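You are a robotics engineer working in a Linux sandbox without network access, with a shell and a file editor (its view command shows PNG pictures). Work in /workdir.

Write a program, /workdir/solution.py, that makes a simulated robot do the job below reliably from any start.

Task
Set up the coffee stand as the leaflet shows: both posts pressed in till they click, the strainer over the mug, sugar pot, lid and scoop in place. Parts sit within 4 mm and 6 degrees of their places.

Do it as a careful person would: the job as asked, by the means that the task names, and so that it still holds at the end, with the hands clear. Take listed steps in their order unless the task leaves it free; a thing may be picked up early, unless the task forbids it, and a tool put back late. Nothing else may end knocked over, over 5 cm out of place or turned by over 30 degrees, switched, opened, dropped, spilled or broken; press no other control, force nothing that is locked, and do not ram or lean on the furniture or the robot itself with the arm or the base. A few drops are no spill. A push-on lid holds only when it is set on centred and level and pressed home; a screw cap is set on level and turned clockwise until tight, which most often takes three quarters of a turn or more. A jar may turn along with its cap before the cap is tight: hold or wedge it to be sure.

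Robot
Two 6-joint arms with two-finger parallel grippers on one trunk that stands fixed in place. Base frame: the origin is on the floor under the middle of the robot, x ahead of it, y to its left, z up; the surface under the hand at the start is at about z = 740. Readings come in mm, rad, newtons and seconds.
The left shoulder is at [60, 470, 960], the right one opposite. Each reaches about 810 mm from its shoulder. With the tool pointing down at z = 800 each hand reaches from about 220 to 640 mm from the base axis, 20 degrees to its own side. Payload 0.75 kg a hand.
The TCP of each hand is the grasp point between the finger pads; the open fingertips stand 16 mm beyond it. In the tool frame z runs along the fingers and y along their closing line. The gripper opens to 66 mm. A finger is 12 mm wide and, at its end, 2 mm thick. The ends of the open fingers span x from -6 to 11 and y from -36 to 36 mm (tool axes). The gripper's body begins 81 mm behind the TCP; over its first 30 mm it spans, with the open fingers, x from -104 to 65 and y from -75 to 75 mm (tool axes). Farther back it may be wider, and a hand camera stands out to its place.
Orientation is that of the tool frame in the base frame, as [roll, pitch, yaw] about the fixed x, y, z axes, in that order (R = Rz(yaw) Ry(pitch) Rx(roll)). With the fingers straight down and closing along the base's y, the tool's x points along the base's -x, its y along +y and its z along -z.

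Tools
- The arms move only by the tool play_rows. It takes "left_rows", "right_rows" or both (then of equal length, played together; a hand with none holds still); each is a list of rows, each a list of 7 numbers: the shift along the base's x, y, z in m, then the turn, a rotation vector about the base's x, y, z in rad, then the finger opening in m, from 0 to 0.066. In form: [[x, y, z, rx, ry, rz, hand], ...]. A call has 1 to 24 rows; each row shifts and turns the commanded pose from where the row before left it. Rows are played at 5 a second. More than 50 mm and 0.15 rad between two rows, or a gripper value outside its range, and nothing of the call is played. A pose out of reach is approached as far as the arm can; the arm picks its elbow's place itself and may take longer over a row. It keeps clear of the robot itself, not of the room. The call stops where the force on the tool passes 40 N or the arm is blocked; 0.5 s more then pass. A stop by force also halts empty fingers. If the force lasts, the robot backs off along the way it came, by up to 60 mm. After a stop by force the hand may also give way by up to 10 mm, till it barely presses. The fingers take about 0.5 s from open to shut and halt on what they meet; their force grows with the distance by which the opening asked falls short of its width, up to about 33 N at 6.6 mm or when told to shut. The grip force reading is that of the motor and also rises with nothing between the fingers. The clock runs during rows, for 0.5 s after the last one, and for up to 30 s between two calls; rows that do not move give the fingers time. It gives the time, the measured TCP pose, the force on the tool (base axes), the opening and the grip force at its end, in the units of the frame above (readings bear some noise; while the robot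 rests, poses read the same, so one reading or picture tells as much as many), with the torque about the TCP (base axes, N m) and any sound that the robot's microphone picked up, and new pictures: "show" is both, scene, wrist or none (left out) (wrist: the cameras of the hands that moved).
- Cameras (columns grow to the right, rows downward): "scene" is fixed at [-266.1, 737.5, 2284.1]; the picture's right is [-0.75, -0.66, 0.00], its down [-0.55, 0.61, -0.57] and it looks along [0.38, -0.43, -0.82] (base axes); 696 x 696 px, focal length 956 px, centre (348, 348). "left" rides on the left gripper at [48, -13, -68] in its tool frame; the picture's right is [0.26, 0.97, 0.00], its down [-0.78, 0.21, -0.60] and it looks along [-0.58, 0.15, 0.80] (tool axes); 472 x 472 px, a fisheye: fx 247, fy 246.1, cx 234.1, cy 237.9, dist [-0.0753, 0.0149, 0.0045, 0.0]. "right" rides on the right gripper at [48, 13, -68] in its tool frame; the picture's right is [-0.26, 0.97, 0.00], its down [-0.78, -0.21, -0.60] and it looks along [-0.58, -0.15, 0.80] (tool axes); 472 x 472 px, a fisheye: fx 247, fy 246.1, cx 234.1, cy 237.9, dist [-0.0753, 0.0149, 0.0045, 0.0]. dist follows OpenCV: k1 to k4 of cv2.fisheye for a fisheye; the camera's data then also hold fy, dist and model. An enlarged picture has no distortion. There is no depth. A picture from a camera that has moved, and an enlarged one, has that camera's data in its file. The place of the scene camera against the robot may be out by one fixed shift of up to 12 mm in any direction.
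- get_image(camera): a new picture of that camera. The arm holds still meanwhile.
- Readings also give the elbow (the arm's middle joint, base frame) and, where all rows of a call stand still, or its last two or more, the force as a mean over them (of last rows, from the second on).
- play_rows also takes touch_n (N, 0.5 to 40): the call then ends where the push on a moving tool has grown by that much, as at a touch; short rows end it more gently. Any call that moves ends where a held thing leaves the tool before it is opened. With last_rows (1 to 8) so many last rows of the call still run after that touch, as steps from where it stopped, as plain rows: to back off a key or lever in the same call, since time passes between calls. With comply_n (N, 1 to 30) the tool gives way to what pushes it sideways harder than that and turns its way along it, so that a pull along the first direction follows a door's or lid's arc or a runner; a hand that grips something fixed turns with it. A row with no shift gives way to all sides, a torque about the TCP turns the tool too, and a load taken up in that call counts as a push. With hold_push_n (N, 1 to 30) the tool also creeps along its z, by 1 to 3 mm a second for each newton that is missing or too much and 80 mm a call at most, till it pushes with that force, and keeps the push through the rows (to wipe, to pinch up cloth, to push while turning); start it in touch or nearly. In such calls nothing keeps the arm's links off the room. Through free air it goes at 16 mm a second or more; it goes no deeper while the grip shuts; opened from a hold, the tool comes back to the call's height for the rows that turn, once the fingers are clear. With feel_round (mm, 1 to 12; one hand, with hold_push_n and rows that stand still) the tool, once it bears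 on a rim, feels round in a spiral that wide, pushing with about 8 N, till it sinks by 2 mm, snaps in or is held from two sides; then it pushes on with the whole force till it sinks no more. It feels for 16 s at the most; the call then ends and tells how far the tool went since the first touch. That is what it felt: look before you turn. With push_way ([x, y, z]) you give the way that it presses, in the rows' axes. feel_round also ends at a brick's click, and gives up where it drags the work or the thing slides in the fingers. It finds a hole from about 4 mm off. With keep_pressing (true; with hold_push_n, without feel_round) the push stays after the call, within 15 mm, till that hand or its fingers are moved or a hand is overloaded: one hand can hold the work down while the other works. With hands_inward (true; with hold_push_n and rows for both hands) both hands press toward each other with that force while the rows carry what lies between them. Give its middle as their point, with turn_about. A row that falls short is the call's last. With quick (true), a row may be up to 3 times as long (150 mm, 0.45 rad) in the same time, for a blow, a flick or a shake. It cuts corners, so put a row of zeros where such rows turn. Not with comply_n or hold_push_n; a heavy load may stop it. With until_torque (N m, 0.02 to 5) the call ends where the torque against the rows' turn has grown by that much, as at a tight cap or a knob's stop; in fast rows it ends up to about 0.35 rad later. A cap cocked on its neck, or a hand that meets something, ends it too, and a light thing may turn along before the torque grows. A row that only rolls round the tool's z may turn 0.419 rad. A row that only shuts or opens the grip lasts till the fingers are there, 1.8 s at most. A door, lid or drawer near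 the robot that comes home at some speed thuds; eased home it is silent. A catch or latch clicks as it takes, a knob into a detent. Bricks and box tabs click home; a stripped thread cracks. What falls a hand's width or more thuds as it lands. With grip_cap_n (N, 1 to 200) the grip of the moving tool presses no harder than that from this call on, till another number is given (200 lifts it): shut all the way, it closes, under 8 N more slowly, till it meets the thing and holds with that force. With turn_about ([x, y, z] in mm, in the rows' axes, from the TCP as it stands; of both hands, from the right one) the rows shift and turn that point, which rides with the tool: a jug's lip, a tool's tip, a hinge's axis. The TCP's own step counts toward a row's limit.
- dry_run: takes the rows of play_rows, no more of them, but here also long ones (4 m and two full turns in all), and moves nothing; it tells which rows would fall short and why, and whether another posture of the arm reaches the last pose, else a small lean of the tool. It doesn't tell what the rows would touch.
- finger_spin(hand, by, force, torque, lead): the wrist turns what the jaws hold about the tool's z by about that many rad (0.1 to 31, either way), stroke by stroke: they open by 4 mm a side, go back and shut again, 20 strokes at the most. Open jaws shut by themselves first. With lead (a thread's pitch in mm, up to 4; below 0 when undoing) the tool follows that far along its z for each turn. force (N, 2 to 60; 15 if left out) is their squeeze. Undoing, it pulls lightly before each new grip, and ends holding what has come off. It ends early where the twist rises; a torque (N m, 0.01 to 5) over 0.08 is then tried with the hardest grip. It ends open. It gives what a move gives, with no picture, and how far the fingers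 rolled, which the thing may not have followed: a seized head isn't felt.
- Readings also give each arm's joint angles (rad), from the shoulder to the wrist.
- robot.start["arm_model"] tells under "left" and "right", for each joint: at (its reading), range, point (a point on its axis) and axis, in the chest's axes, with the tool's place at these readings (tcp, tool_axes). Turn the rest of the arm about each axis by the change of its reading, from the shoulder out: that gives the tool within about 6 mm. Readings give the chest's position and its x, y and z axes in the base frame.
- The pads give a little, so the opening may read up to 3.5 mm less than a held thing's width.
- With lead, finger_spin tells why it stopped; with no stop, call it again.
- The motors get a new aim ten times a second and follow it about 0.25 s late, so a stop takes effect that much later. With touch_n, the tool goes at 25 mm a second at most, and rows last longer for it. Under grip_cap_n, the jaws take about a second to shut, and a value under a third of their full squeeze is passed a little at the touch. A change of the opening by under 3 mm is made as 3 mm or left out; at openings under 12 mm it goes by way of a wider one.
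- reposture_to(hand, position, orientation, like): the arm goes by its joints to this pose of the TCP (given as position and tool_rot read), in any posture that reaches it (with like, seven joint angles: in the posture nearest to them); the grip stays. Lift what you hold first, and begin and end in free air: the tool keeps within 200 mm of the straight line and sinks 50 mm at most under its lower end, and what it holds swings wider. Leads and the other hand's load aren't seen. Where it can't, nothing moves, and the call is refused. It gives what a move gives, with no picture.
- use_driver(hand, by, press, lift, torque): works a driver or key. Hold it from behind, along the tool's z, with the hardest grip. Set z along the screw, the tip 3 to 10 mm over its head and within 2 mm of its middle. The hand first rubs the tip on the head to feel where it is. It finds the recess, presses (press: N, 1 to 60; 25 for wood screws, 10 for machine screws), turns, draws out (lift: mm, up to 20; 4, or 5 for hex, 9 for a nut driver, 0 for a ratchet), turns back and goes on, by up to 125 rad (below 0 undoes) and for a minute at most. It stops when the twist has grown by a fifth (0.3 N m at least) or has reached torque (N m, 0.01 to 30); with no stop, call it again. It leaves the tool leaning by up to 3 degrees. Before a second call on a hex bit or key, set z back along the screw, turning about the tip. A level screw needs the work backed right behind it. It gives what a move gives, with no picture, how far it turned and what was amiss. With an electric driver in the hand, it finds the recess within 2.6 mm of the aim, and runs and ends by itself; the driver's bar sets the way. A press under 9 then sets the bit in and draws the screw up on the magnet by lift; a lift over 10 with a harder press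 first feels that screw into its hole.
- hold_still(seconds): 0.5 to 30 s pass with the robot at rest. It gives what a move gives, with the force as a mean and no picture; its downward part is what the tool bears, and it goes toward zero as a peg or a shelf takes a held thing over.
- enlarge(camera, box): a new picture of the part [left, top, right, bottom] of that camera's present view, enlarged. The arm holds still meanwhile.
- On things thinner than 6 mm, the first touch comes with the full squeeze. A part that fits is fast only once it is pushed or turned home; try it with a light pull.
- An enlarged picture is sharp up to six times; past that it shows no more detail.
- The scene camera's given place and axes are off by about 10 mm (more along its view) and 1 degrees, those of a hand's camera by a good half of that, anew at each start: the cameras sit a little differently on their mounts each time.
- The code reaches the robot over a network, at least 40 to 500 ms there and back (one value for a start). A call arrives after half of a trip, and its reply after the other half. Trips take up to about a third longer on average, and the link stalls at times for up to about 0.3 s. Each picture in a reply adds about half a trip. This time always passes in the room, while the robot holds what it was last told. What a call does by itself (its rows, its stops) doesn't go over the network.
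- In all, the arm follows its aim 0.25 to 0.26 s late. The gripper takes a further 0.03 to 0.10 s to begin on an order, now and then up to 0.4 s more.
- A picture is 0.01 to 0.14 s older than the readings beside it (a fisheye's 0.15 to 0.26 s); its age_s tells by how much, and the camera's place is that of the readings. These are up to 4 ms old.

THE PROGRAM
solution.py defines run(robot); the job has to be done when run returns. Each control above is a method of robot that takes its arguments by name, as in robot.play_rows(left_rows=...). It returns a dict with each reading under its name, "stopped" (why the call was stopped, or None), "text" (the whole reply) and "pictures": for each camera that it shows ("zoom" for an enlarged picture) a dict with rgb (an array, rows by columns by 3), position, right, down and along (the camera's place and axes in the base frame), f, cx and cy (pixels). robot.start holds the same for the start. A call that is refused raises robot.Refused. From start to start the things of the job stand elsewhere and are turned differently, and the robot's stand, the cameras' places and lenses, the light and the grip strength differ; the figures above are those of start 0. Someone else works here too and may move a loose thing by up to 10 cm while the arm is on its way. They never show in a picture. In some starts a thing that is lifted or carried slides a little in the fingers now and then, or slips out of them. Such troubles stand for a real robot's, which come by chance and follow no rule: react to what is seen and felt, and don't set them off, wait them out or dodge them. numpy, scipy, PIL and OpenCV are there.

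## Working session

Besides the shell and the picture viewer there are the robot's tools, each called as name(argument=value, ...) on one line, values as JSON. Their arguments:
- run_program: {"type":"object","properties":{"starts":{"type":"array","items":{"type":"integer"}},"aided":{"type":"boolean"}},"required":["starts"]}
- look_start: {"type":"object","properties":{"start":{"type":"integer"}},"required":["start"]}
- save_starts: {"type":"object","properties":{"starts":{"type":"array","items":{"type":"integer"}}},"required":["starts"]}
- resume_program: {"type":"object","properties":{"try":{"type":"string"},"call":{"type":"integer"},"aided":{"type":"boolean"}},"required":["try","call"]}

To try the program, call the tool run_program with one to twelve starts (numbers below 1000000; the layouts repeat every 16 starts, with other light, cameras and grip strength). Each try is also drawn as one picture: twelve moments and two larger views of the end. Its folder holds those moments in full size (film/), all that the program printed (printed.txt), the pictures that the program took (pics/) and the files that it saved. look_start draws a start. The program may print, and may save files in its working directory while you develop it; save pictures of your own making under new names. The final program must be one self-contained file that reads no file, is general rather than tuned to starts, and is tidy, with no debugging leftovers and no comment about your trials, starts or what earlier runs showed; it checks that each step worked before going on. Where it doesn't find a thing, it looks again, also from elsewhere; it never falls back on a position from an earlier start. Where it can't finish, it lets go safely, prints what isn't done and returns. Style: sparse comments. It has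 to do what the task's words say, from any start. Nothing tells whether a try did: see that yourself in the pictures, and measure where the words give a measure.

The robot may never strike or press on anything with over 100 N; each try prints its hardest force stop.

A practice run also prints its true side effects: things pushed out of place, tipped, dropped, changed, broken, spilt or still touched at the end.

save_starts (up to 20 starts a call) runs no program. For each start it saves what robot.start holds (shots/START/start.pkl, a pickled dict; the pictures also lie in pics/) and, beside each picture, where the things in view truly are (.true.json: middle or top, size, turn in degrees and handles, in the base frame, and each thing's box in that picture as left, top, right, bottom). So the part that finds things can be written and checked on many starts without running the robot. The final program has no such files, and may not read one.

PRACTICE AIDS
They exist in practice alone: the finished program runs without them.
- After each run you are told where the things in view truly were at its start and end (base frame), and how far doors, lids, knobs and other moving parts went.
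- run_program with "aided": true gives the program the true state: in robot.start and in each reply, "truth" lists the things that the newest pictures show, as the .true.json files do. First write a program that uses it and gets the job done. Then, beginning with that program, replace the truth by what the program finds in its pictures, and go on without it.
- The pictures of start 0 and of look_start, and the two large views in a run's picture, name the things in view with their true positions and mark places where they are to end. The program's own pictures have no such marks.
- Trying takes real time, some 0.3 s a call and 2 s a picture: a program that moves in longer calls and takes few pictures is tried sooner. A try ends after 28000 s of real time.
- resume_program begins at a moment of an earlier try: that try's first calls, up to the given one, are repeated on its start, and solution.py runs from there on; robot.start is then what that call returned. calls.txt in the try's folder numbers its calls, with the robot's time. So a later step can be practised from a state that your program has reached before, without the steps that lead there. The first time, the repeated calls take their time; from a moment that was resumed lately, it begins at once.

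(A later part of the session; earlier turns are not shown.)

```bash
cd /workdir && cat src/c_parts.py; grep -n "entry" runs/018_start5*/log.txt runs/018_start48/log.txt runs/018_start61/log.txt | awk '{print $1,$2,$4,$5,$6,$7,$8,$9,$10,$11,$12}' | cut -c1-110 | head -120
```

```text
# ---------------------------------------------------------------- the parts

TABLE_Z = 740.0
BASE_TOP, RECESS, PEG, SCOOP_HOLE = 24.0, 6.0, 14.0, 16.0
MUG_SPOT, POT_SPOT, SCOOP_SPOT, POST_SPOTS = (-35, 0), (80, -18), (85, 36), ((-93, 0), (23, 0))
POT_TOP, LID_PLUG, SHOULDER, YOKE_TOP, BEAKER_TOP, BLOCK_TOP = 46.0, 5.9, 144.0, 12.0, 80.0, 22.0
BLOCK_SPOTS, SOCK = (-60, 0, 60), 60.0


def tipped(tilt, way=90):
    return rot_z(way * DEG) @ rot_y(tilt * DEG)[:, 2]


class Kind:
    """A shape with its main paint and its symmetry about z (0: round).

    Given by the axis that points up are its rests on the table, the further ones in which a fall may leave it,
    and the brinks from which it topples into a better one."""

    def __init__(self, shape, paint, fold, rests=(Z,), falls=(), brinks=(), step=5.0, handle=False):
        self.shape, self.paint, self.fold, self.handle = shape, paint, fold, shape[1:] if handle else []
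        self.cloud = np.vstack([apply(part.at, part.surface(step)) for part in shape])
        self.mid = (self.cloud.min(0) + self.cloud.max(0)) / 2
        self.radius = np.linalg.norm(self.cloud - self.mid, axis=1).max()
        self.hull = self.cloud[ConvexHull(self.cloud).vertices]
        self.rests, self.falls, self.brinks = ([self.laid(unit(up)) for up in ups] for ups in (rests, falls, brinks))
        self.leanings = [self.laid(tipped(tilt, way)) for tilt in range(15, 180, 30)
                         for way in range(0, 360 // fold if fold else 1, 90 if abs(tilt - 90) > 60 else 60)]

    def laid(self, up):
        return pose(turn_between(up, Z), (0, 0, TABLE_Z - (self.hull @ up).min()))

    def yaws(self, rest, step):
        """The turns on the table, step degrees apart, that differ from each other."""
        alike = self.fold == 0 and abs(rest[2, 2]) > 0.99
        return np.arange(0, step if alike else 360 // max(1, self.fold), step) * DEG


def mug_shape():
    wall = [(0, 0), (26, 0), (27.4, 1.3), (27.4, 53.8), (28.1, 55), (27.3, 56), (25.7, 56), (24.9, 55), (25.9, 53.8),
            (25.9, 3), (0, 3)]
    handle = [(0, -27.4, 17.5), (0, -44, 22.6), (0, -44, 43.2), (0, -39.3, 47.9), (0, -27.4, 47.9)]
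    return ([Lathe(wall, [WHITE] * 3 + [NAVY, NAVY, WHITE, NAVY, NAVY, SHADE, SHADE])]
            + [rod(a, b, 2.7, NAVY) for a, b in zip(handle, handle[1:])])


def yoke_shape():
    ring = Lathe([(27.7, 0), (39, 0), (39, YOKE_TOP), (27.7, YOKE_TOP), (27.7, 0)], WOOD, plain=(4,))
    return ([ring] + box(33, 76, -16, 16, 0, YOKE_TOP, WOOD, [(58, 0, 5.9, -9)])
            + box(-76, -33, -16, 16, 0, YOKE_TOP, WOOD, [(-58, 0, 5.9, -9)]))


BASE = Kind(box(-118, 118, -56, 56, 0, BASE_TOP, WOOD,
                [(*MUG_SPOT, 28.7, BASE_TOP - RECESS), (*POT_SPOT, 25.3, BASE_TOP - RECESS),
                 (*SCOOP_SPOT, 6.5, BASE_TOP - SCOOP_HOLE)] + [(*s, 6.35, BASE_TOP - PEG) for s in POST_SPOTS]), WOOD, 1)
MUG = Kind(mug_shape(), SHADE, 1, falls=[(0.82, 0.57, 0.01), (-0.82, 0.57, 0.01), -Z], handle=True)
POT = Kind([Lathe([(0, 0), (24.05, 0), (24.5, POT_TOP), (22.4, POT_TOP), (22.25, 29), (0, 29)], [RED] * 4 + [WHITE])],
           RED, 0, falls=[Y, -Z])
LID = Kind([Lathe([(0, 0), (17.8, 0), (17.8, LID_PLUG), (25, LID_PLUG), (25, 7.85), (8, 14), (8, 23.9), (6, 26), (0, 26)],
                  [RED] * 5 + [BLACK] * 3)], RED, 0, falls=[tipped(136)], brinks=[tipped(35), tipped(55)], step=4.0)
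SCOOP = Kind([Lathe([(0, 0), (4.1, 0), (6, 2), (6, 76), (0, 76)], PINE),
              Lathe([(0, -6), (7.3, -5.7), (13.45, -1), (15, 6), (12.9, 6), (11, 0), (0, -4)], PINE,
                    pose(rotv(X * PI / 2), (0, 0, 89)), plain=(1,))],
             PINE, 1, [Y, -Y], step=4.0)
POST = Kind([Lathe([(0, 0), (6, 0), (6, PEG), (11, PEG), (11, 21.8), (7.9, 25.9), (10.2, 32.7), (8.3, 39.7),
                    (8.8, SHOULDER), (4.9, SHOULDER), (4.9, 155), (3.3, 158), (0, 158)], WOOD)],
            WOOD, 0, [], [(0, 1, -0.018)], step=4.0)
YOKE = Kind(yoke_shape(), WOOD, 2, step=4.0)
STRAINER = Kind([Lathe([(0, -60), (5, -59), (19, -25), (24, 0), (34, 0), (34, 1.6), (33.5, 2.6), (23.7, 2.6), (18, -25),
                        (0, -58)], PINE, plain=(1, 2, 8)), rod((0, -45, 5.3), (0, -81.6, 5.3), 5.95, WOOD, ())],
                PINE, 1, [], [(0.83, 0.34, 0.44), (-0.83, 0.34, 0.44), (0, -0.11, -0.99)],
                [tipped(tilt, way) for tilt in (55, 72) for way in range(0, 360, 30)], step=4.0, handle=True)
BEAKER = Kind([Lathe([(0, 0), (32, 0), (32, BEAKER_TOP), (30, BEAKER_TOP), (30, 2), (0, 2)], STEEL)], STEEL, 0, step=7.0)
BLOCK = Kind(box(-90, 90, -30, 30, 0, BLOCK_TOP, PINE, [(x, 0, 6.8, 8) for x in BLOCK_SPOTS]), PINE, 2, step=7.0)
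REST = Kind(box(-51, -39.4, -30, 30, 0, 12, PINE) + box(39.4, 51, -30, 30, 0, 12, PINE)
            + box(-39.4, 39.4, -8, 8, 0, 5.2, PINE), PINE, 2, step=4.0)
LEAFLET = Kind([Block([(x, y, z) for x, z in ((-130, 0), (0, 266), (130, 0)) for y in (-210, 210)], WHITE)], WHITE, 2,
               step=18.0)
PLATFORM = Kind(box(120, 200, -640, 640, 760, 840, BLACK), BLACK, 2, step=18.0)

TIP, FINGER = 16.0, 90.0
HAND_BOXES = np.array([[[-26, -77, -98], [26, 77, -72]], [[-116, -24, -138], [22, 24, -93]],
                       [[20, -25, -96], [67, 25, -68]], [[-38, -38, -222], [38, 38, -130]]], float)


def finger_corners(opening, side, near, far):
    return [(x, side * (opening / 2 + y), TIP - d) for d in (near, far)
            for x in (7.9 + 0.214 * d, -2.2 - 0.342 * d) for y in (0.09 * d - 0.14, 0.82 + 0.406 * d)]


@functools.lru_cache(64)
def fingers(opening, near=0, far=FINGER):
    return [Block(finger_corners(opening, side, near, far), BLACK) for side in (1, -1)]


def finger_gap(P, opening):
    """About how far points, given in the tool frame, lie outside the fingers."""
    x, y, d = P[:, 0], np.abs(P[:, 1]) - opening / 2, TIP - P[:, 2]
    across = np.maximum(np.maximum(x - 7.9 - 0.214 * d - 0.3 * np.maximum(d - 35, 0), -2.2 - 0.342 * d - x) * 0.95, np.abs(x) - 31)
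    through = np.maximum(np.maximum(np.minimum(0.09 * d, 4) - y, (y - 0.82 - 0.406 * d) * 0.93), y - 29)
    return outside(np.stack([across, through, np.maximum(-d, d - FINGER)], -1))


def body_gap(P):
    return outside(np.maximum(HAND_BOXES[:, 0] - P[:, None], P[:, None] - HAND_BOXES[:, 1])).min(1)


def outside(excess):
    return np.linalg.norm(np.maximum(excess, 0), axis=-1) + np.minimum(excess.max(-1), 0)
runs/018_start53/log.txt:95: 119.0 entry -5.3 [ 1. -0.2] [-9.2 8.5 1.3] 
runs/018_start53/log.txt:126: 179.4 entry -5.5 [-0.1 0.3] [-8. -6.2 1.1]  
runs/018_start53/log.txt:161: 239.6 entry -4.1 [-0.3 0.3] [-8.8 -6.8 1.2]  
runs/018_start53/log.txt:221: 383.2 entry -4.7 [-0.7 0.7] [-8.5 4.2 2.4]  
runs/018_start53/log.txt:254: 443.5 entry -4.8 [-0.3 0.2] [-7.2 -7.6 1.7]  
runs/018_start53/log.txt:294: 506.2 entry -5.3 [ 0.1 -0.8] [-9.1 9.3 0.4] 
runs/018_start53/log.txt:338: 565.7 entry -4.4 [-0.3 -0.2] [-10.1 7.6 -0.5]  
runs/018_start53/log.txt:381: 624.3 entry -3.5 [ 0.2 -0.7] [-10.4 10.5 -0.1] 
runs/018_start53/log.txt:432: 700.8 entry -3.6 [0.5 0.6] [-6.2 -8.6 -0.6]  
runs/018_start54/log.txt:93: 132.0 entry -2.7 [-0.2 -0.2] [-7.6 -6.5 1.9]  
runs/018_start54/log.txt:134: 201.9 entry -1.8 [ 0.3 -0.2] [ 1.6 -1.2 2.1]
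runs/018_start54/log.txt:143: 215.7 entry -2.0 [1.1 0.5] [-5. 3.2 2.5]  
runs/018_start54/log.txt:152: 229.3 entry -0.9 [-0.6 -0.1] [-7.2 4.8 3.4]  
runs/018_start54/log.txt:160: 241.3 entry -3.9 [ 0.4 -0.8] [-8.9 6.1 1.6] 
runs/018_start54/log.txt:194: 292.5 entry -4.6 [ 0.3 -0.2] [-7.1 6.1 1.6] 
runs/018_start54/log.txt:230: 365.6 entry -5.8 [-1.4 0.8] [-5.6 5.4 2.9]  
runs/018_start54/log.txt:295: 468.8 entry -7.2 [-0.1 0. ] [-8.5 9.2 0.9] 
runs/018_start54/log.txt:331: 539.3 entry -5.5 [-0.4 -0.1] [-9.9 9.2 1.8]  
runs/018_start54/log.txt:371: 595.2 entry -6.1 [-0.4 0.6] [-7. 5. 0.5]  
runs/018_start54/log.txt:411: 649.8 entry -5.7 [-0.2 -0.5] [-4.7 5.4 0.3]  
runs/018_start54/log.txt:452: 710.7 entry -1.8 [ 0.8 -0.7] [-5. 5.6 1.6] 
runs/018_start54/log.txt:464: 720.9 entry -1.9 [ 0.4 -0.7] [-6. 8.9 0.1] 
runs/018_start54/log.txt:476: 731.4 entry -2.1 [-0.9 1. ] [ 0.7 -1. 2.3]
runs/018_start54/log.txt:488: 743.7 entry -0.4 [ 1.8 -3.1] [-6.7 8.9 0.8] 
runs/018_start54/log.txt:500: 755.9 entry -0.4 [2.2 0.3] [-4.1 6.2 1.5]  
runs/018_start54/log.txt:512: 769.2 entry -1.4 [-0. -1.4] [-3.1 3.8 0.8]  
runs/018_start54/log.txt:525: 783.1 entry -1.0 [-1.2 4.4] [-6.1 8.6 0.3]  
runs/018_start54/log.txt:537: 795.4 entry -0.2 [ 1.3 -3.9] [-4.3 5.1 1.5] 
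runs/018_start54/log.txt:560: 815.5 entry -2.6 [-0.5 -0. ] [-4.8 5.7 0.5] 
runs/018_start54/log.txt:606: 887.0 entry -4.1 [0.9 0. ] [-4.3 -4.3 0.7] 
runs/018_start55/log.txt:86: 100.4 entry -3.1 [-0.9 1.6] [-5.8 -7.2 1.9]  
runs/018_start55/log.txt:121: 155.6 entry -2.1 [-0.1 -0.4] [-7.6 4.6 3.8]  
runs/018_start55/log.txt:129: 164.0 entry -5.1 [-2.1 -0.1] [-5.1 4.4 1.1]  
runs/018_start55/log.txt:164: 216.6 entry -4.9 [ 0.3 -0.8] [ -6. -11.1 1.4]
runs/018_start55/log.txt:238: 332.5 entry -6.3 [-0. 0.6] [-7.3 6.2 0.1]  
runs/018_start55/log.txt:274: 381.3 entry -4.4 [0.6 0.1] [-5.8 5.9 0.1]  
runs/018_start55/log.txt:316: 430.5 entry -5.8 [ 0.5 -0.5] [-8. 7.3 -2. ]
runs/018_start55/log.txt:370: 492.6 entry -0.3 [0.9 1.3] [-0.4 -0.7 2.1]  
runs/018_start55/log.txt:380: 504.2 entry -4.6 [-0.5 -0.2] [-3.1 -5.9 0.1]  
runs/018_start55/log.txt:434: 572.0 entry -3.3 [1.6 1.5] [-9.1 6.9 1.8]  
runs/018_start55/log.txt:498: 696.7 entry -5.0 [ 0.7 -0.7] [-4.6 10.1 2.9] 
runs/018_start55/log.txt:549: 740.0 entry -2.6 [ 0.8 -1. ] [-7.3 7.2 0.
runs/018_start55/log.txt:563: 754.9 entry -1.2 [ 1. -0.3] [-4.9 4.8 0.7] 
runs/018_start55/log.txt:576: 766.9 entry -0.8 [-1.3 0.5] [-6.4 6.8 0.5]  
runs/018_start55/log.txt:588: 777.2 entry -2.8 [ 2.3 -1.7] [-7.1 6.7 0. ]
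runs/018_start55/log.txt:640: 818.9 entry -2.0 [ 0.1 -1.3] [-8.4 7.6 -0.2] 
runs/018_start55/log.txt:654: 830.3 entry -1.3 [-0.8 -0.4] [-3.9 4.2 1.8]  
runs/018_start55/log.txt:667: 843.1 entry -1.3 [-0.7 -0.4] [-7.6 7. -0.2]  
runs/018_start55/log.txt:681: 854.3 entry -0.9 [ 2.2 -1.1] [-8.8 8.5 1.1] 
runs/018_start55/log.txt:693: 862.7 entry -1.0 [ 1.3 -0.7] [-8.7 8.8 0.3] 
runs/018_start55/log.txt:705: 873.0 entry -0.9 [ 0.4 -1.9] [-4.6 4.4 0.7] 
runs/018_start55/log.txt:718: 885.4 entry -1.3 [-2.9 0.8] [-6.7 6.4 -0.8]  
runs/018_start55/log.txt:732: 899.7 entry 0.2 [ 2.9 -1.2] [-8. 8.1 0.1] 
runs/018_start55/log.txt:754: 915.9 entry 0.4 [ 2.2 -0.7] [-3.1 3. 1.6] 
runs/018_start55/log.txt:766: 925.1 entry -2.2 [ 1.2 -1.5] [-9.1 9.3 -0.2] 
runs/018_start55/log.txt:778: 935.8 entry -0.1 [-1. -0.8] [-5.6 5.8 0.9]  
runs/018_start55/log.txt:791: 947.9 entry -1.0 [ 2.6 -1.6] [-7.4 7.5 -0.1] 
runs/018_start55/log.txt:803: 959.4 entry -0.4 [2.6 0.9] [-7.7 7.1 0. ] 
runs/018_start55/log.txt:817: 972.6 entry 0.3 [ 0.9 -3. ] [-0.7 0.5 1.
runs/018_start55/log.txt:829: 982.8 entry -1.3 [-1.9 0.2] [-6.8 7.4 -0. ] 
runs/018_start55/log.txt:842: 995.9 entry -1.6 [ 4.1 -2.7] [-1.8 2. 1.6] 
runs/018_start55/log.txt:893:1080.5 #592 -3.3 [ 1.4 -0.7] [-5.2 5.5 0.4]  
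runs/018_start55/log.txt:908:1098.0 #602 1.5 [ 0.9 -0.9] [-5.7 5. 4.4]  
runs/018_start55/log.txt:920:1109.2 #609 0.3 [ 1.3 -0.2] [-5.7 6.2 0.3]  
runs/018_start55/log.txt:932:1120.0 #616 -0.2 [ 2.4 -1.5] [-5.9 6.5 1.2]  
runs/018_start55/log.txt:945:1132.9 #624 -0.3 [1. 0.9] [-0.6 -0.5 4.3]   
runs/018_start55/log.txt:957:1143.8 #631 -0.4 [ 0.5 -3.3] [-5.6 6. 2.3]  
runs/018_start55/log.txt:969:1154.9 #638 -0.6 [-1.4 -0.9] [-4.5 5.5 0.6]   
runs/018_start55/log.txt:982:1168.0 #646 -1.6 [ 3.4 -1.1] [ 1.4 -0.6 5.5] 
runs/018_start55/log.txt:1007:1187.7 #658 -3.0 [0.3 0.8] [ 0.3 -0.2 3.4]  
runs/018_start55/log.txt:1021:1203.8 #667 0.1 [ 0.3 -1. ] [-6.2 6.4 2.5] 
runs/018_start55/log.txt:1033:1215.2 #674 -0.9 [-0.5 -0.4] [-6.2 6.6 0.3]   
runs/018_start55/log.txt:1045:1224.6 #680 -1.6 [ 2.2 -1.3] [-6.2 7.2 0.8]  
runs/018_start55/log.txt:1057:1235.3 #687 -2.5 [ 2.3 -0.5] [-6.2 6.9 0.3]  
runs/018_start55/log.txt:1135:1315.5 #727 -2.0 [ 0.6 -0.7] [-3.6 5.2 1.4]  
runs/018_start55/log.txt:1148:1324.5 #733 -2.5 [ 2. -0.9] [-5.2 6.1 0.7]  
runs/018_start57/log.txt:99: 113.8 entry -1.4 [-0.1 0.3] [-0. 0.3 1.6]  
runs/018_start57/log.txt:108: 127.1 entry -5.1 [-0.2 0.5] [-6.4 -8.9 0.9]  
runs/018_start57/log.txt:145: 179.8 entry -3.8 [ 0.7 -0.3] [-7.5 -6.1 1.4] 
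runs/018_start57/log.txt:180: 234.6 entry -5.3 [-0.8 -0.9] [-7.6 -8.1 0.8]  
runs/018_start57/log.txt:237: 368.9 entry -4.8 [-0.8 -0. ] [-8.6 -5.4 2.7] 
runs/018_start57/log.txt:277: 428.4 entry -4.0 [0.1 0.7] [-4.6 4.8 1.3]  
runs/018_start57/log.txt:313: 482.0 entry -4.9 [-0.6 -0.1] [-5.3 7.2 0.3]  
runs/018_start57/log.txt:354: 533.6 entry -2.4 [ 1.3 -1.7] [-2.2 4.3 0.5] 
runs/018_start57/log.txt:403: 603.0 entry -4.1 [-0.9 -0.9] [-2.9 -3.8 0.1]  
runs/018_start58/log.txt:86: 112.5 entry -5.3 [0.7 0. ] [-8.4 4.8 0.4] 
runs/018_start58/log.txt:117: 170.7 entry -2.4 [0.1 0.1] [-5.4 1.3 2.2]  
runs/018_start58/log.txt:173: 279.1 entry -4.1 [-1.1 0.8] [-7.2 3.5 1.6]  
runs/018_start58/log.txt:209: 332.7 entry 1.1 [ 2. -2.2] [-7.5 1.3 6.6] 
runs/018_start58/log.txt:217: 343.3 entry 0.6 [ 1.4 -0.4] [-7.2 1.6 6.4] 
runs/018_start58/log.txt:226: 354.1 entry 0.7 [ 0.1 -0.1] [-7.2 1. 6.3] 
runs/018_start58/log.txt:234: 362.8 entry 1.0 [ 4.6 -1.2] [-7. 1. 6.7] 
runs/018_start58/log.txt:242: 373.2 entry 0.8 [ 3.3 -0.7] [-7.3 2. 7.5] 
runs/018_start58/log.txt:250: 383.8 entry 0.9 [ 1.2 -1.8] [-5.8 2. 5.3] 
runs/018_start58/log.txt:259: 396.7 entry -3.9 [-2.5 2.5] [-5.3 2.1 2.9]  
runs/018_start58/log.txt:295: 446.3 entry 0.3 [ 1.8 -0.4] [-6.8 3.4 3.9] 
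runs/018_start58/log.txt:304: 456.9 entry -3.7 [-0.1 0.3] [-7.7 3.5 0.4]  
runs/018_start58/log.txt:338: 507.5 entry -6.3 [0.3 0.3] [-6.9 4.9 0.5]  
runs/018_start58/log.txt:379: 556.1 entry -2.2 [ 1.3 -0.8] [-8. 5.5 0.6] 
runs/018_start58/log.txt:392: 567.2 entry -4.2 [ 0. -0.9] [-6.8 4.4 -0.5] 
runs/018_start58/log.txt:435: 616.9 entry -3.6 [-0.3 -1. ] [-3.3 2.8 0.9] 
runs/018_start59/log.txt:99: 143.9 entry -3.7 [ 1. -0.6] [-1.9 1.5 0.9] 
runs/018_start59/log.txt:151: 263.7 entry -4.6 [-0.6 0.7] [-3.5 2.7 1.8]  
runs/018_start59/log.txt:206: 379.6 entry -4.3 [-0.8 -0.8] [-4.5 3.5 0.7]  
runs/018_start59/log.txt:240: 440.5 entry -3.6 [ 0.2 -0.3] [-4.7 7.1 2.7] 
runs/018_start59/log.txt:273: 502.4 entry -2.6 [ 0.7 -0.4] [-7.8 4.7 -0.3] 
runs/018_start59/log.txt:312: 571.8 entry -4.0 [0.1 0.4] [-7.1 4.7 -0.3]  
runs/018_start59/log.txt:354: 633.0 entry -2.8 [ 1.4 -0.6] [-5.6 4.4 -0.9] 
runs/018_start59/log.txt:391: 709.8 entry -6.8 [-0.3 0.4] [-8.2 -8.2 -0.2]  
runs/018_start59/log.txt:429: 794.8 entry -5.5 [ 0.8 -0.5] [-6.9 0.7 0. ]
runs/018_start48/log.txt:95: 109.0 entry -5.5 [-0. 0.] [-3.1 4.4 1. ] 
runs/018_start48/log.txt:125: 165.0 entry -5.7 [-0.8 -0.3] [-6.7 -6.9 1.1]  
runs/018_start48/log.txt:160: 212.5 entry -4.8 [0.3 0.5] [-6.5 -9.3 0.2]  
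runs/018_start48/log.txt:217: 327.1 entry -2.1 [ 0.5 -0.4] [-5.2 4.9 1.7] 
runs/018_start48/log.txt:225: 337.1 entry -5.8 [ 0.6 -0.4] [-9.6 8.9 2.5] 
runs/018_start48/log.txt:257: 390.3 entry -6.4 [-0.1 1.2] [-4.2 6.3 0.4]  
runs/018_start48/log.txt:291: 442.6 entry -5.2 [0. 0.4] [-2.6 4.2 0.5]  
runs/018_start48/log.txt:333: 490.7 entry -4.2 [-0.2 -1.3] [-2.3 5.5 -0.2]  
runs/018_start48/log.txt:377: 550.0 entry -3.0 [0.2 0.6] [-3.1 -7.2 0. ] 
runs/018_start61/log.txt:76: 109.0 entry -4.7 [ 0.5 -0.9] [-7.8 5.3 2.1] 
```

```bash
cd /workdir && sed -n 418,470p runs/018_start54/log.txt | cut -c1-230; echo ...; sed -n 540,575p runs/018_start54/log.txt | cut -c1-230
```

```text
 657.9 #307   grip 33.2 -> 32.8 f[ 0.1  0.  -0.7] [0.0s]
 661.8 #309    see base p309 True q0.87 c65 d[-0.2 -0.6 -0.1][-0.2 -0.  -0.2] err[ 1.3 -1.4 -0.1] true[541.0, 34.0, 752.0] yaw29/29 tilt0/0
 661.8 #309    see post_b p309 True q0.97 c79 d[ 0.2 -0.1  0.1][ 0.2 -0.   0. ] err[ 1.1 -1.9 -0.1] true[460.0, -11.0, 829.0] yaw-91/29 tilt0/0
 661.8 #309 ===== post_b
 661.8 #309 PLAN yoke left cost1.2 w11.5 gc0.6 lean29>35 to base[511.2  15.3 893.9] [0.3s]
 667.4 #311    see rest p311 True q0.87 c41 d[ 0.3  0.6 -0.2][ 0.1 -0.   0.1] err[ 2.  -0.9 -0.1] true[440.0, 328.0, 746.0] yaw-72/108 tilt0/0
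 667.4 #312    see yoke p312 True q0.91 c192 d[ 0.6 -0.1  0.1][-0.1 -0.4  0.1] err[ 1.6 -0.8 -1.3] true[434.0, 277.0, 755.0] yaw34/34 tilt7/7
 671.1 #314    see yoke p314 True q0.91 c157 d[0.3 0.3 0.4][-0.  -0.  -0.1] err[ 1.7 -0.7 -1.1] true[434.0, 277.0, 755.0] yaw34/34 tilt7/7
 673.6 #315   settle [-1.  -0.6 -0.8][ 0.2  0.2 -0.1] f[ 2.5 -0.8 -3. ] [0.0s]
 677.5 #317    see yoke p317 True q0.87 c160 d[0.3 0.2 0.1][-0.1  0.1  0.1] err[ 2.  -0.6 -1.1] true[434.0, 277.0, 755.0] yaw34/34 tilt7/7
 680.1 #318   settle [-0.   0.1 -1.1][0.  0.1 0.1] f[-3.1  1.   2.3] [0.0s]
 684.0 #320   at [ 0.5 -0.   0.6] [ 8.6 -4.1 -3.5]
 686.0 #321   grip 0 -> 11.6 f[ 2.3 -1.2 -0.7] [0.0s]
 688.5 #323    see yoke* p323 True q0.93 c141 d[2.5 0.2 0.5][ 0.7  0.7 -3.4] err[ 2.3 -0.1 -1.2] true[436.0, 277.0, 779.0] yaw31/31 tilt6/6
 688.5 #323 PLAN yoke left cost0.4 w11.5 gc0.0 lean28>34 to base[511.   15.1 893.9] [0.0s]
 699.0 #326    see yoke* p326 True q0.97 c130 d[ 0.  -0.3 -6. ][0.3 1.6 2.5] err[-1.4 -1.7 -2. ] true[512.0, 14.0, 956.0] yaw-148/-148 tilt2/1
 699.0 #326    see base p326 True q0.88 c39 d[-1.   0.4 -1.1][0.1 0.2 0.1] err[ 0.9 -1.6 -0.1] true[541.0, 34.0, 752.0] yaw29/29 tilt0/0
 699.0 #326    see post_a p326 None q0.88 c6 d[0. 0. 0.][0. 0. 0.] err[ 0.5 -1.5 -0.2] true[561.0, 45.0, 829.0] yaw-51/29 tilt0/0
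 699.0 #326    see post_b p326 None q0.00 c0 d[0. 0. 0.][0. 0. 0.] err[ 0.8 -2.2 -0. ] true[460.0, -11.0, 829.0] yaw-91/29 tilt0/0
 699.0 #327    see yoke* p327 True q0.96 c124 d[ 0.  -0.  -0.1][-0. -0.  0.] err[-1.1 -1.9 -1.5] true[512.0, 14.0, 957.0] yaw-148/-148 tilt2/1
 699.0 #327    see base p327 True q0.96 c37 d[-0.   0.1 -0.1][ 0. -0.  0.] err[ 0.9 -1.5 -0.1] true[541.0, 34.0, 752.0] yaw29/29 tilt0/0
 699.0 #327    see post_a p327 None q0.87 c8 d[0. 0. 0.][0. 0. 0.] err[ 0.5 -1.5 -0.2] true[561.0, 45.0, 829.0] yaw-51/29 tilt0/0
 699.0 #327    see post_b p327 None q0.00 c0 d[0. 0. 0.][0. 0. 0.] err[ 0.8 -2.1 -0.1] true[460.0, -11.0, 829.0] yaw-91/29 tilt0/0
 703.1 #328   settle [-0.4  0.1 -0.7][-0.2  0.1 -0.2] f[  7.1 -10.   -0.6] [0.0s]
 703.1 #329    see yoke* p329 True q0.98 c120 d[ 0.1 -0.  -0.1][-0. -0.  0.] err[-1.6 -1.7 -1. ] true[513.0, 17.0, 924.0] yaw-150/-150 tilt1/0
 703.1 #329    see base p329 True q0.98 c48 d[-0.   0.2 -0.1][0. 0. 0.] err[ 0.9 -1.3 -0.1] true[541.0, 34.0, 752.0] yaw29/29 tilt0/0
 703.1 #329    see post_a p329 None q0.89 c1 d[0. 0. 0.][0. 0. 0.] err[ 0.5 -1.3 -0.2] true[561.0, 45.0, 829.0] yaw-51/29 tilt0/0
 703.1 #329    see post_b p329 None q0.00 c0 d[0. 0. 0.][0. 0. 0.] err[ 0.8 -2.  -0. ] true[460.0, -11.0, 829.0] yaw-91/29 tilt0/0
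 705.8 #330   stair 1.0 [-2.  0.]
 707.7 #331   stair 1.2 [-0.3 -0.2]
 707.7 #332    see yoke* p332 True q0.98 c118 d[ 0.  0. -0.][-0. -0.  0.] err[-0.9 -1.3 -1. ] true[512.0, 16.0, 916.0] yaw-150/-150 tilt1/0
 707.7 #332    see base p332 True q0.97 c49 d[0.1 0.  0.1][-0.  0.  0.] err[ 1.1 -1.3  0. ] true[541.0, 34.0, 752.0] yaw29/29 tilt0/0
 707.7 #332    see post_a p332 None q0.81 c2 d[0. 0. 0.][0. 0. 0.] err[ 0.6 -1.3 -0.1] true[561.0, 45.0, 829.0] yaw-51/29 tilt0/0
 707.7 #332    see post_b p332 None q0.00 c0 d[0. 0. 0.][0. 0. 0.] err[ 1.  -2.1  0.1] true[460.0, -11.0, 829.0] yaw-91/29 tilt0/0
 710.7 #333 entry -1.8 [ 0.8 -0.7] [-5.   5.6  1.6]
 713.2 #334   settle [-1.7  1.  -0.9][0.2 0.6 0.1] f[ 2.9 -4.  -2.8] [0.0s]
 713.2 #335    see yoke* p335 True q0.97 c120 d[-0.1  0.  -0. ][-0.   0.1 -0. ] err[-1.3 -1.8 -1.3] true[514.0, 16.0, 925.0] yaw-150/-151 tilt1/1
 713.2 #335    see base p335 True q0.98 c48 d[ 0.2 -0.2 -0.2][0. 0. 0.] err[ 1.3 -1.6 -0. ] true[541.0, 34.0, 752.0] yaw29/29 tilt0/0
 713.2 #335    see post_a p335 None q0.95 c3 d[0. 0. 0.][0. 0. 0.] err[ 0.9 -1.6 -0.1] true[561.0, 45.0, 829.0] yaw-51/29 tilt0/0
 713.2 #335    see post_b p335 None q0.00 c0 d[0. 0. 0.][0. 0. 0.] err[ 1.3 -2.3  0. ] true[460.0, -11.0, 829.0] yaw-91/29 tilt0/0
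 716.0 #336   stair 5.2 [0.1 0.4]
 717.9 #337   stair 2.8 [ 0.5 -0.3]
 717.9 #338    see yoke* p338 True q0.96 c120 d[ 0.  0. -0.][-0.   0.1  0. ] err[-1.3 -1.6 -0.2] true[513.0, 16.0, 917.0] yaw-150/-151 tilt1/0
 717.9 #338    see base p338 True q0.98 c48 d[-0.   0.1 -0. ][-0. -0. -0.] err[ 1.3 -1.5 -0. ] true[541.0, 34.0, 752.0] yaw29/29 tilt0/0
 717.9 #338    see post_a p338 None q0.86 c1 d[0. 0. 0.][0. 0. 0.] err[ 0.9 -1.4 -0.1] true[561.0, 45.0, 829.0] yaw-51/29 tilt0/0
 717.9 #338    see post_b p338 None q0.00 c0 d[0. 0. 0.][0. 0. 0.] err[ 1.2 -2.2  0. ] true[460.0, -11.0, 829.0] yaw-91/29 tilt0/0
 720.9 #339 entry -1.9 [ 0.4 -0.7] [-6.   8.9  0.1]
 723.3 #340   settle [-0.   2.2 -0.4][-0.   0.3 -0.1] f[ 2.7 -3.3 -3.2] [0.0s]
 723.3 #341    see yoke* p341 True q0.97 c120 d[-0. -0. -0.][ 0.   0.1 -0. ] err[-1.  -1.8 -0.6] true[512.0, 16.0, 924.0] yaw-150/-150 tilt1/0
 723.3 #341    see base p341 True q0.97 c48 d[ 0.1 -0.  -0. ][ 0. -0. -0.] err[ 1.4 -1.5 -0. ] true[541.0, 34.0, 752.0] yaw29/29 tilt0/0
 723.3 #341    see post_a p341 None q0.91 c2 d[0. 0. 0.][0. 0. 0.] err[ 0.9 -1.5 -0.1] true[561.0, 45.0, 829.0] yaw-51/29 tilt0/0
 723.3 #341    see post_b p341 None q0.00 c0 d[0. 0. 0.][0. 0. 0.] err[ 1.3 -2.3  0. ] true[460.0, -11.0, 829.0] yaw-91/29 tilt0/0
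 726.2 #342   stair 2.7 [0.6 0.8]
...
 802.1 #386    see yoke* p386 True q0.98 c132 d[ 0.1  0.1 -0.2][ 0.2 -0.1  0. ] err[-0.7 -2.1 -0.4] true[513.0, 17.0, 959.0] yaw-150/-150 tilt1/0
 802.1 #386    see base p386 True q0.97 c44 d[0.1 0.1 0. ][ 0. -0.  0.] err[ 1.3 -1.5 -0. ] true[541.0, 34.0, 752.0] yaw29/29 tilt0/0
 802.1 #386    see post_a p386 None q0.85 c6 d[0. 0. 0.][0. 0. 0.] err[ 0.9 -1.5 -0.1] true[561.0, 45.0, 829.0] yaw-51/29 tilt0/0
 802.1 #386    see post_b p386 None q0.00 c0 d[0. 0. 0.][0. 0. 0.] err[ 1.3 -2.3  0. ] true[460.0, -11.0, 829.0] yaw-91/29 tilt0/0
 802.1 #387    see yoke* p387 True q0.98 c121 d[ 0.   0.  -0.1][ 0.1 -0.   0. ] err[-1.6 -2.1 -0.5] true[514.0, 17.0, 959.0] yaw-150/-150 tilt1/0
 802.1 #387    see base p387 True q0.95 c38 d[-0.  -0.1 -0.1][-0.  0.  0.] err[ 1.3 -1.6 -0. ] true[541.0, 34.0, 752.0] yaw29/29 tilt0/0
 802.1 #387    see post_a p387 None q0.86 c6 d[0. 0. 0.][0. 0. 0.] err[ 0.9 -1.5 -0.1] true[561.0, 45.0, 829.0] yaw-51/29 tilt0/0
 802.1 #387    see post_b p387 None q0.00 c0 d[0. 0. 0.][0. 0. 0.] err[ 1.3 -2.3  0. ] true[460.0, -11.0, 829.0] yaw-91/29 tilt0/0
 806.2 #388   settle [-1.  -1.   0.7][-0.4  0.1 -0.2] f[ 1.  -1.3  1.8] [0.0s]
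 806.2 #389    see yoke* p389 True q0.97 c117 d[ 0.   0.  -0.1][ 0.1 -0.   0. ] err[-0.6 -2.4 -0. ] true[513.0, 18.0, 922.0] yaw-150/-150 tilt1/0
 806.2 #389    see base p389 True q0.96 c52 d[-0.1  0.1 -0.2][0. 0. 0.] err[ 1.2 -1.5 -0.1] true[541.0, 34.0, 752.0] yaw29/29 tilt0/0
 806.2 #389    see post_a p389 None q0.00 c0 d[0. 0. 0.][0. 0. 0.] err[ 0.8 -1.5 -0.2] true[561.0, 45.0, 829.0] yaw-51/29 tilt0/0
 806.2 #389    see post_b p389 None q0.00 c0 d[0. 0. 0.][0. 0. 0.] err[ 1.2 -2.3 -0. ] true[460.0, -11.0, 829.0] yaw-91/29 tilt0/0
 808.9 #390   stair 5.8 [0.2 0.2]
 810.7 #391   stair 2.7 [ 0.9 -0.8]
 810.7 #392    see yoke* p392 True q0.97 c116 d[ 0.   0.  -0.1][ 0.1 -0.   0. ] err[-0.9 -1.8 -0.1] true[513.0, 16.0, 917.0] yaw-150/-150 tilt1/1
 810.7 #392    see base p392 True q0.97 c53 d[-0.1 -0.   0. ][ 0. -0. -0.] err[ 1.2 -1.6 -0. ] true[541.0, 34.0, 752.0] yaw29/29 tilt0/0
 810.7 #392    see post_a p392 None q0.78 c1 d[0. 0. 0.][0. 0. 0.] err[ 0.8 -1.5 -0.1] true[561.0, 45.0, 829.0] yaw-51/29 tilt0/0
 810.7 #392    see post_b p392 None q0.00 c0 d[0. 0. 0.][0. 0. 0.] err[ 1.2 -2.4  0. ] true[460.0, -11.0, 829.0] yaw-91/29 tilt0/0
 813.3 #393   stair 1.4 [-1.6  1.3]
 815.5 #394 entry -2.6 [-0.5 -0. ] [-4.8  5.7  0.5]
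 818.0 #395 down 1.1 [ 6.6 -9.2 -0.4]
 819.3 #397    see yoke* p397 True q0.98 c108 d[-0.1  0.  -0.1][ 0.1  0.1 -0.1] err[-0.6 -1.7 -0. ] true[511.0, 17.0, 901.0] yaw-150/-150 tilt1/0
 819.3 #397    see base p397 True q0.97 c57 d[-0.1  0.   0. ][ 0. -0. -0.] err[ 1.1 -1.5 -0. ] true[541.0, 34.0, 752.0] yaw29/29 tilt0/0
 819.3 #397    see post_a p397 True q0.80 c16 d[ 0.1 -0.2  0. ][-0.1 -0.  -0. ] err[ 0.7 -1.6 -0.1] true[561.0, 45.0, 829.0] yaw-51/29 tilt0/0
 819.3 #397    see post_b p397 None q0.00 c0 d[0. 0. 0.][0. 0. 0.] err[ 1.  -2.3  0. ] true[460.0, -11.0, 829.0] yaw-91/29 tilt0/0
 819.3 #397 seen [-0.8  0.5  1.   0.2  0.1  0. ]
 821.8 #398   grip 27.5 -> 27.4 f[-1.8  2.4 -1.8] [0.0s]
 825.1 #400    see base p400 True q0.98 c62 d[ 0.2 -0.1  0.2][ 0.1 -0.  -0. ] err[ 1.2 -1.6  0.1] true[541.0, 34.0, 752.0] yaw29/29 tilt0/0
 825.1 #400    see post_a p400 True q0.85 c14 d[ 0.   0.1 -0. ][-0.1  0.  -0. ] err[ 0.9 -1.5  0.1] true[561.0, 45.0, 829.0] yaw-51/29 tilt0/0
 825.1 #400    see post_b p400 None q0.76 c2 d[0. 0. 0.][0. 0. 0.] err[ 1.2 -2.4  0.1] true[460.0, -11.0, 829.0] yaw-91/29 tilt0/0
 825.1 #400    see yoke p400 True q0.98 c99 d[ 0.3  0.1 -1.2][-0.2 -0.5 -0.2] err[-0.2 -1.7 -0. ] true[511.0, 17.0, 900.0] yaw-150/-151 tilt0/0
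 825.1 #400 ===== yoke
 825.1 #400 PLAN strainer right cost1.9 w11.9 gc0.8 lean31>31 to yoke[510.8  15.3 906. ] [0.5s]
 839.6 #405    see base p405 None q0.53 c6 d[ 0.   0.  -0.1][-0.  0. -0.] err[ 1.3 -1.6  0. ] true[541.0, 34.0, 752.0] yaw29/29 tilt0/0
 839.6 #405    see mug p405 None q0.00 c0 d[ 0.   0.  -0.1][-0.  0. -0.] err[ 0.5 -1.3  0.1] true[515.0, 7.0, 786.0] yaw29/29 tilt0/0
```

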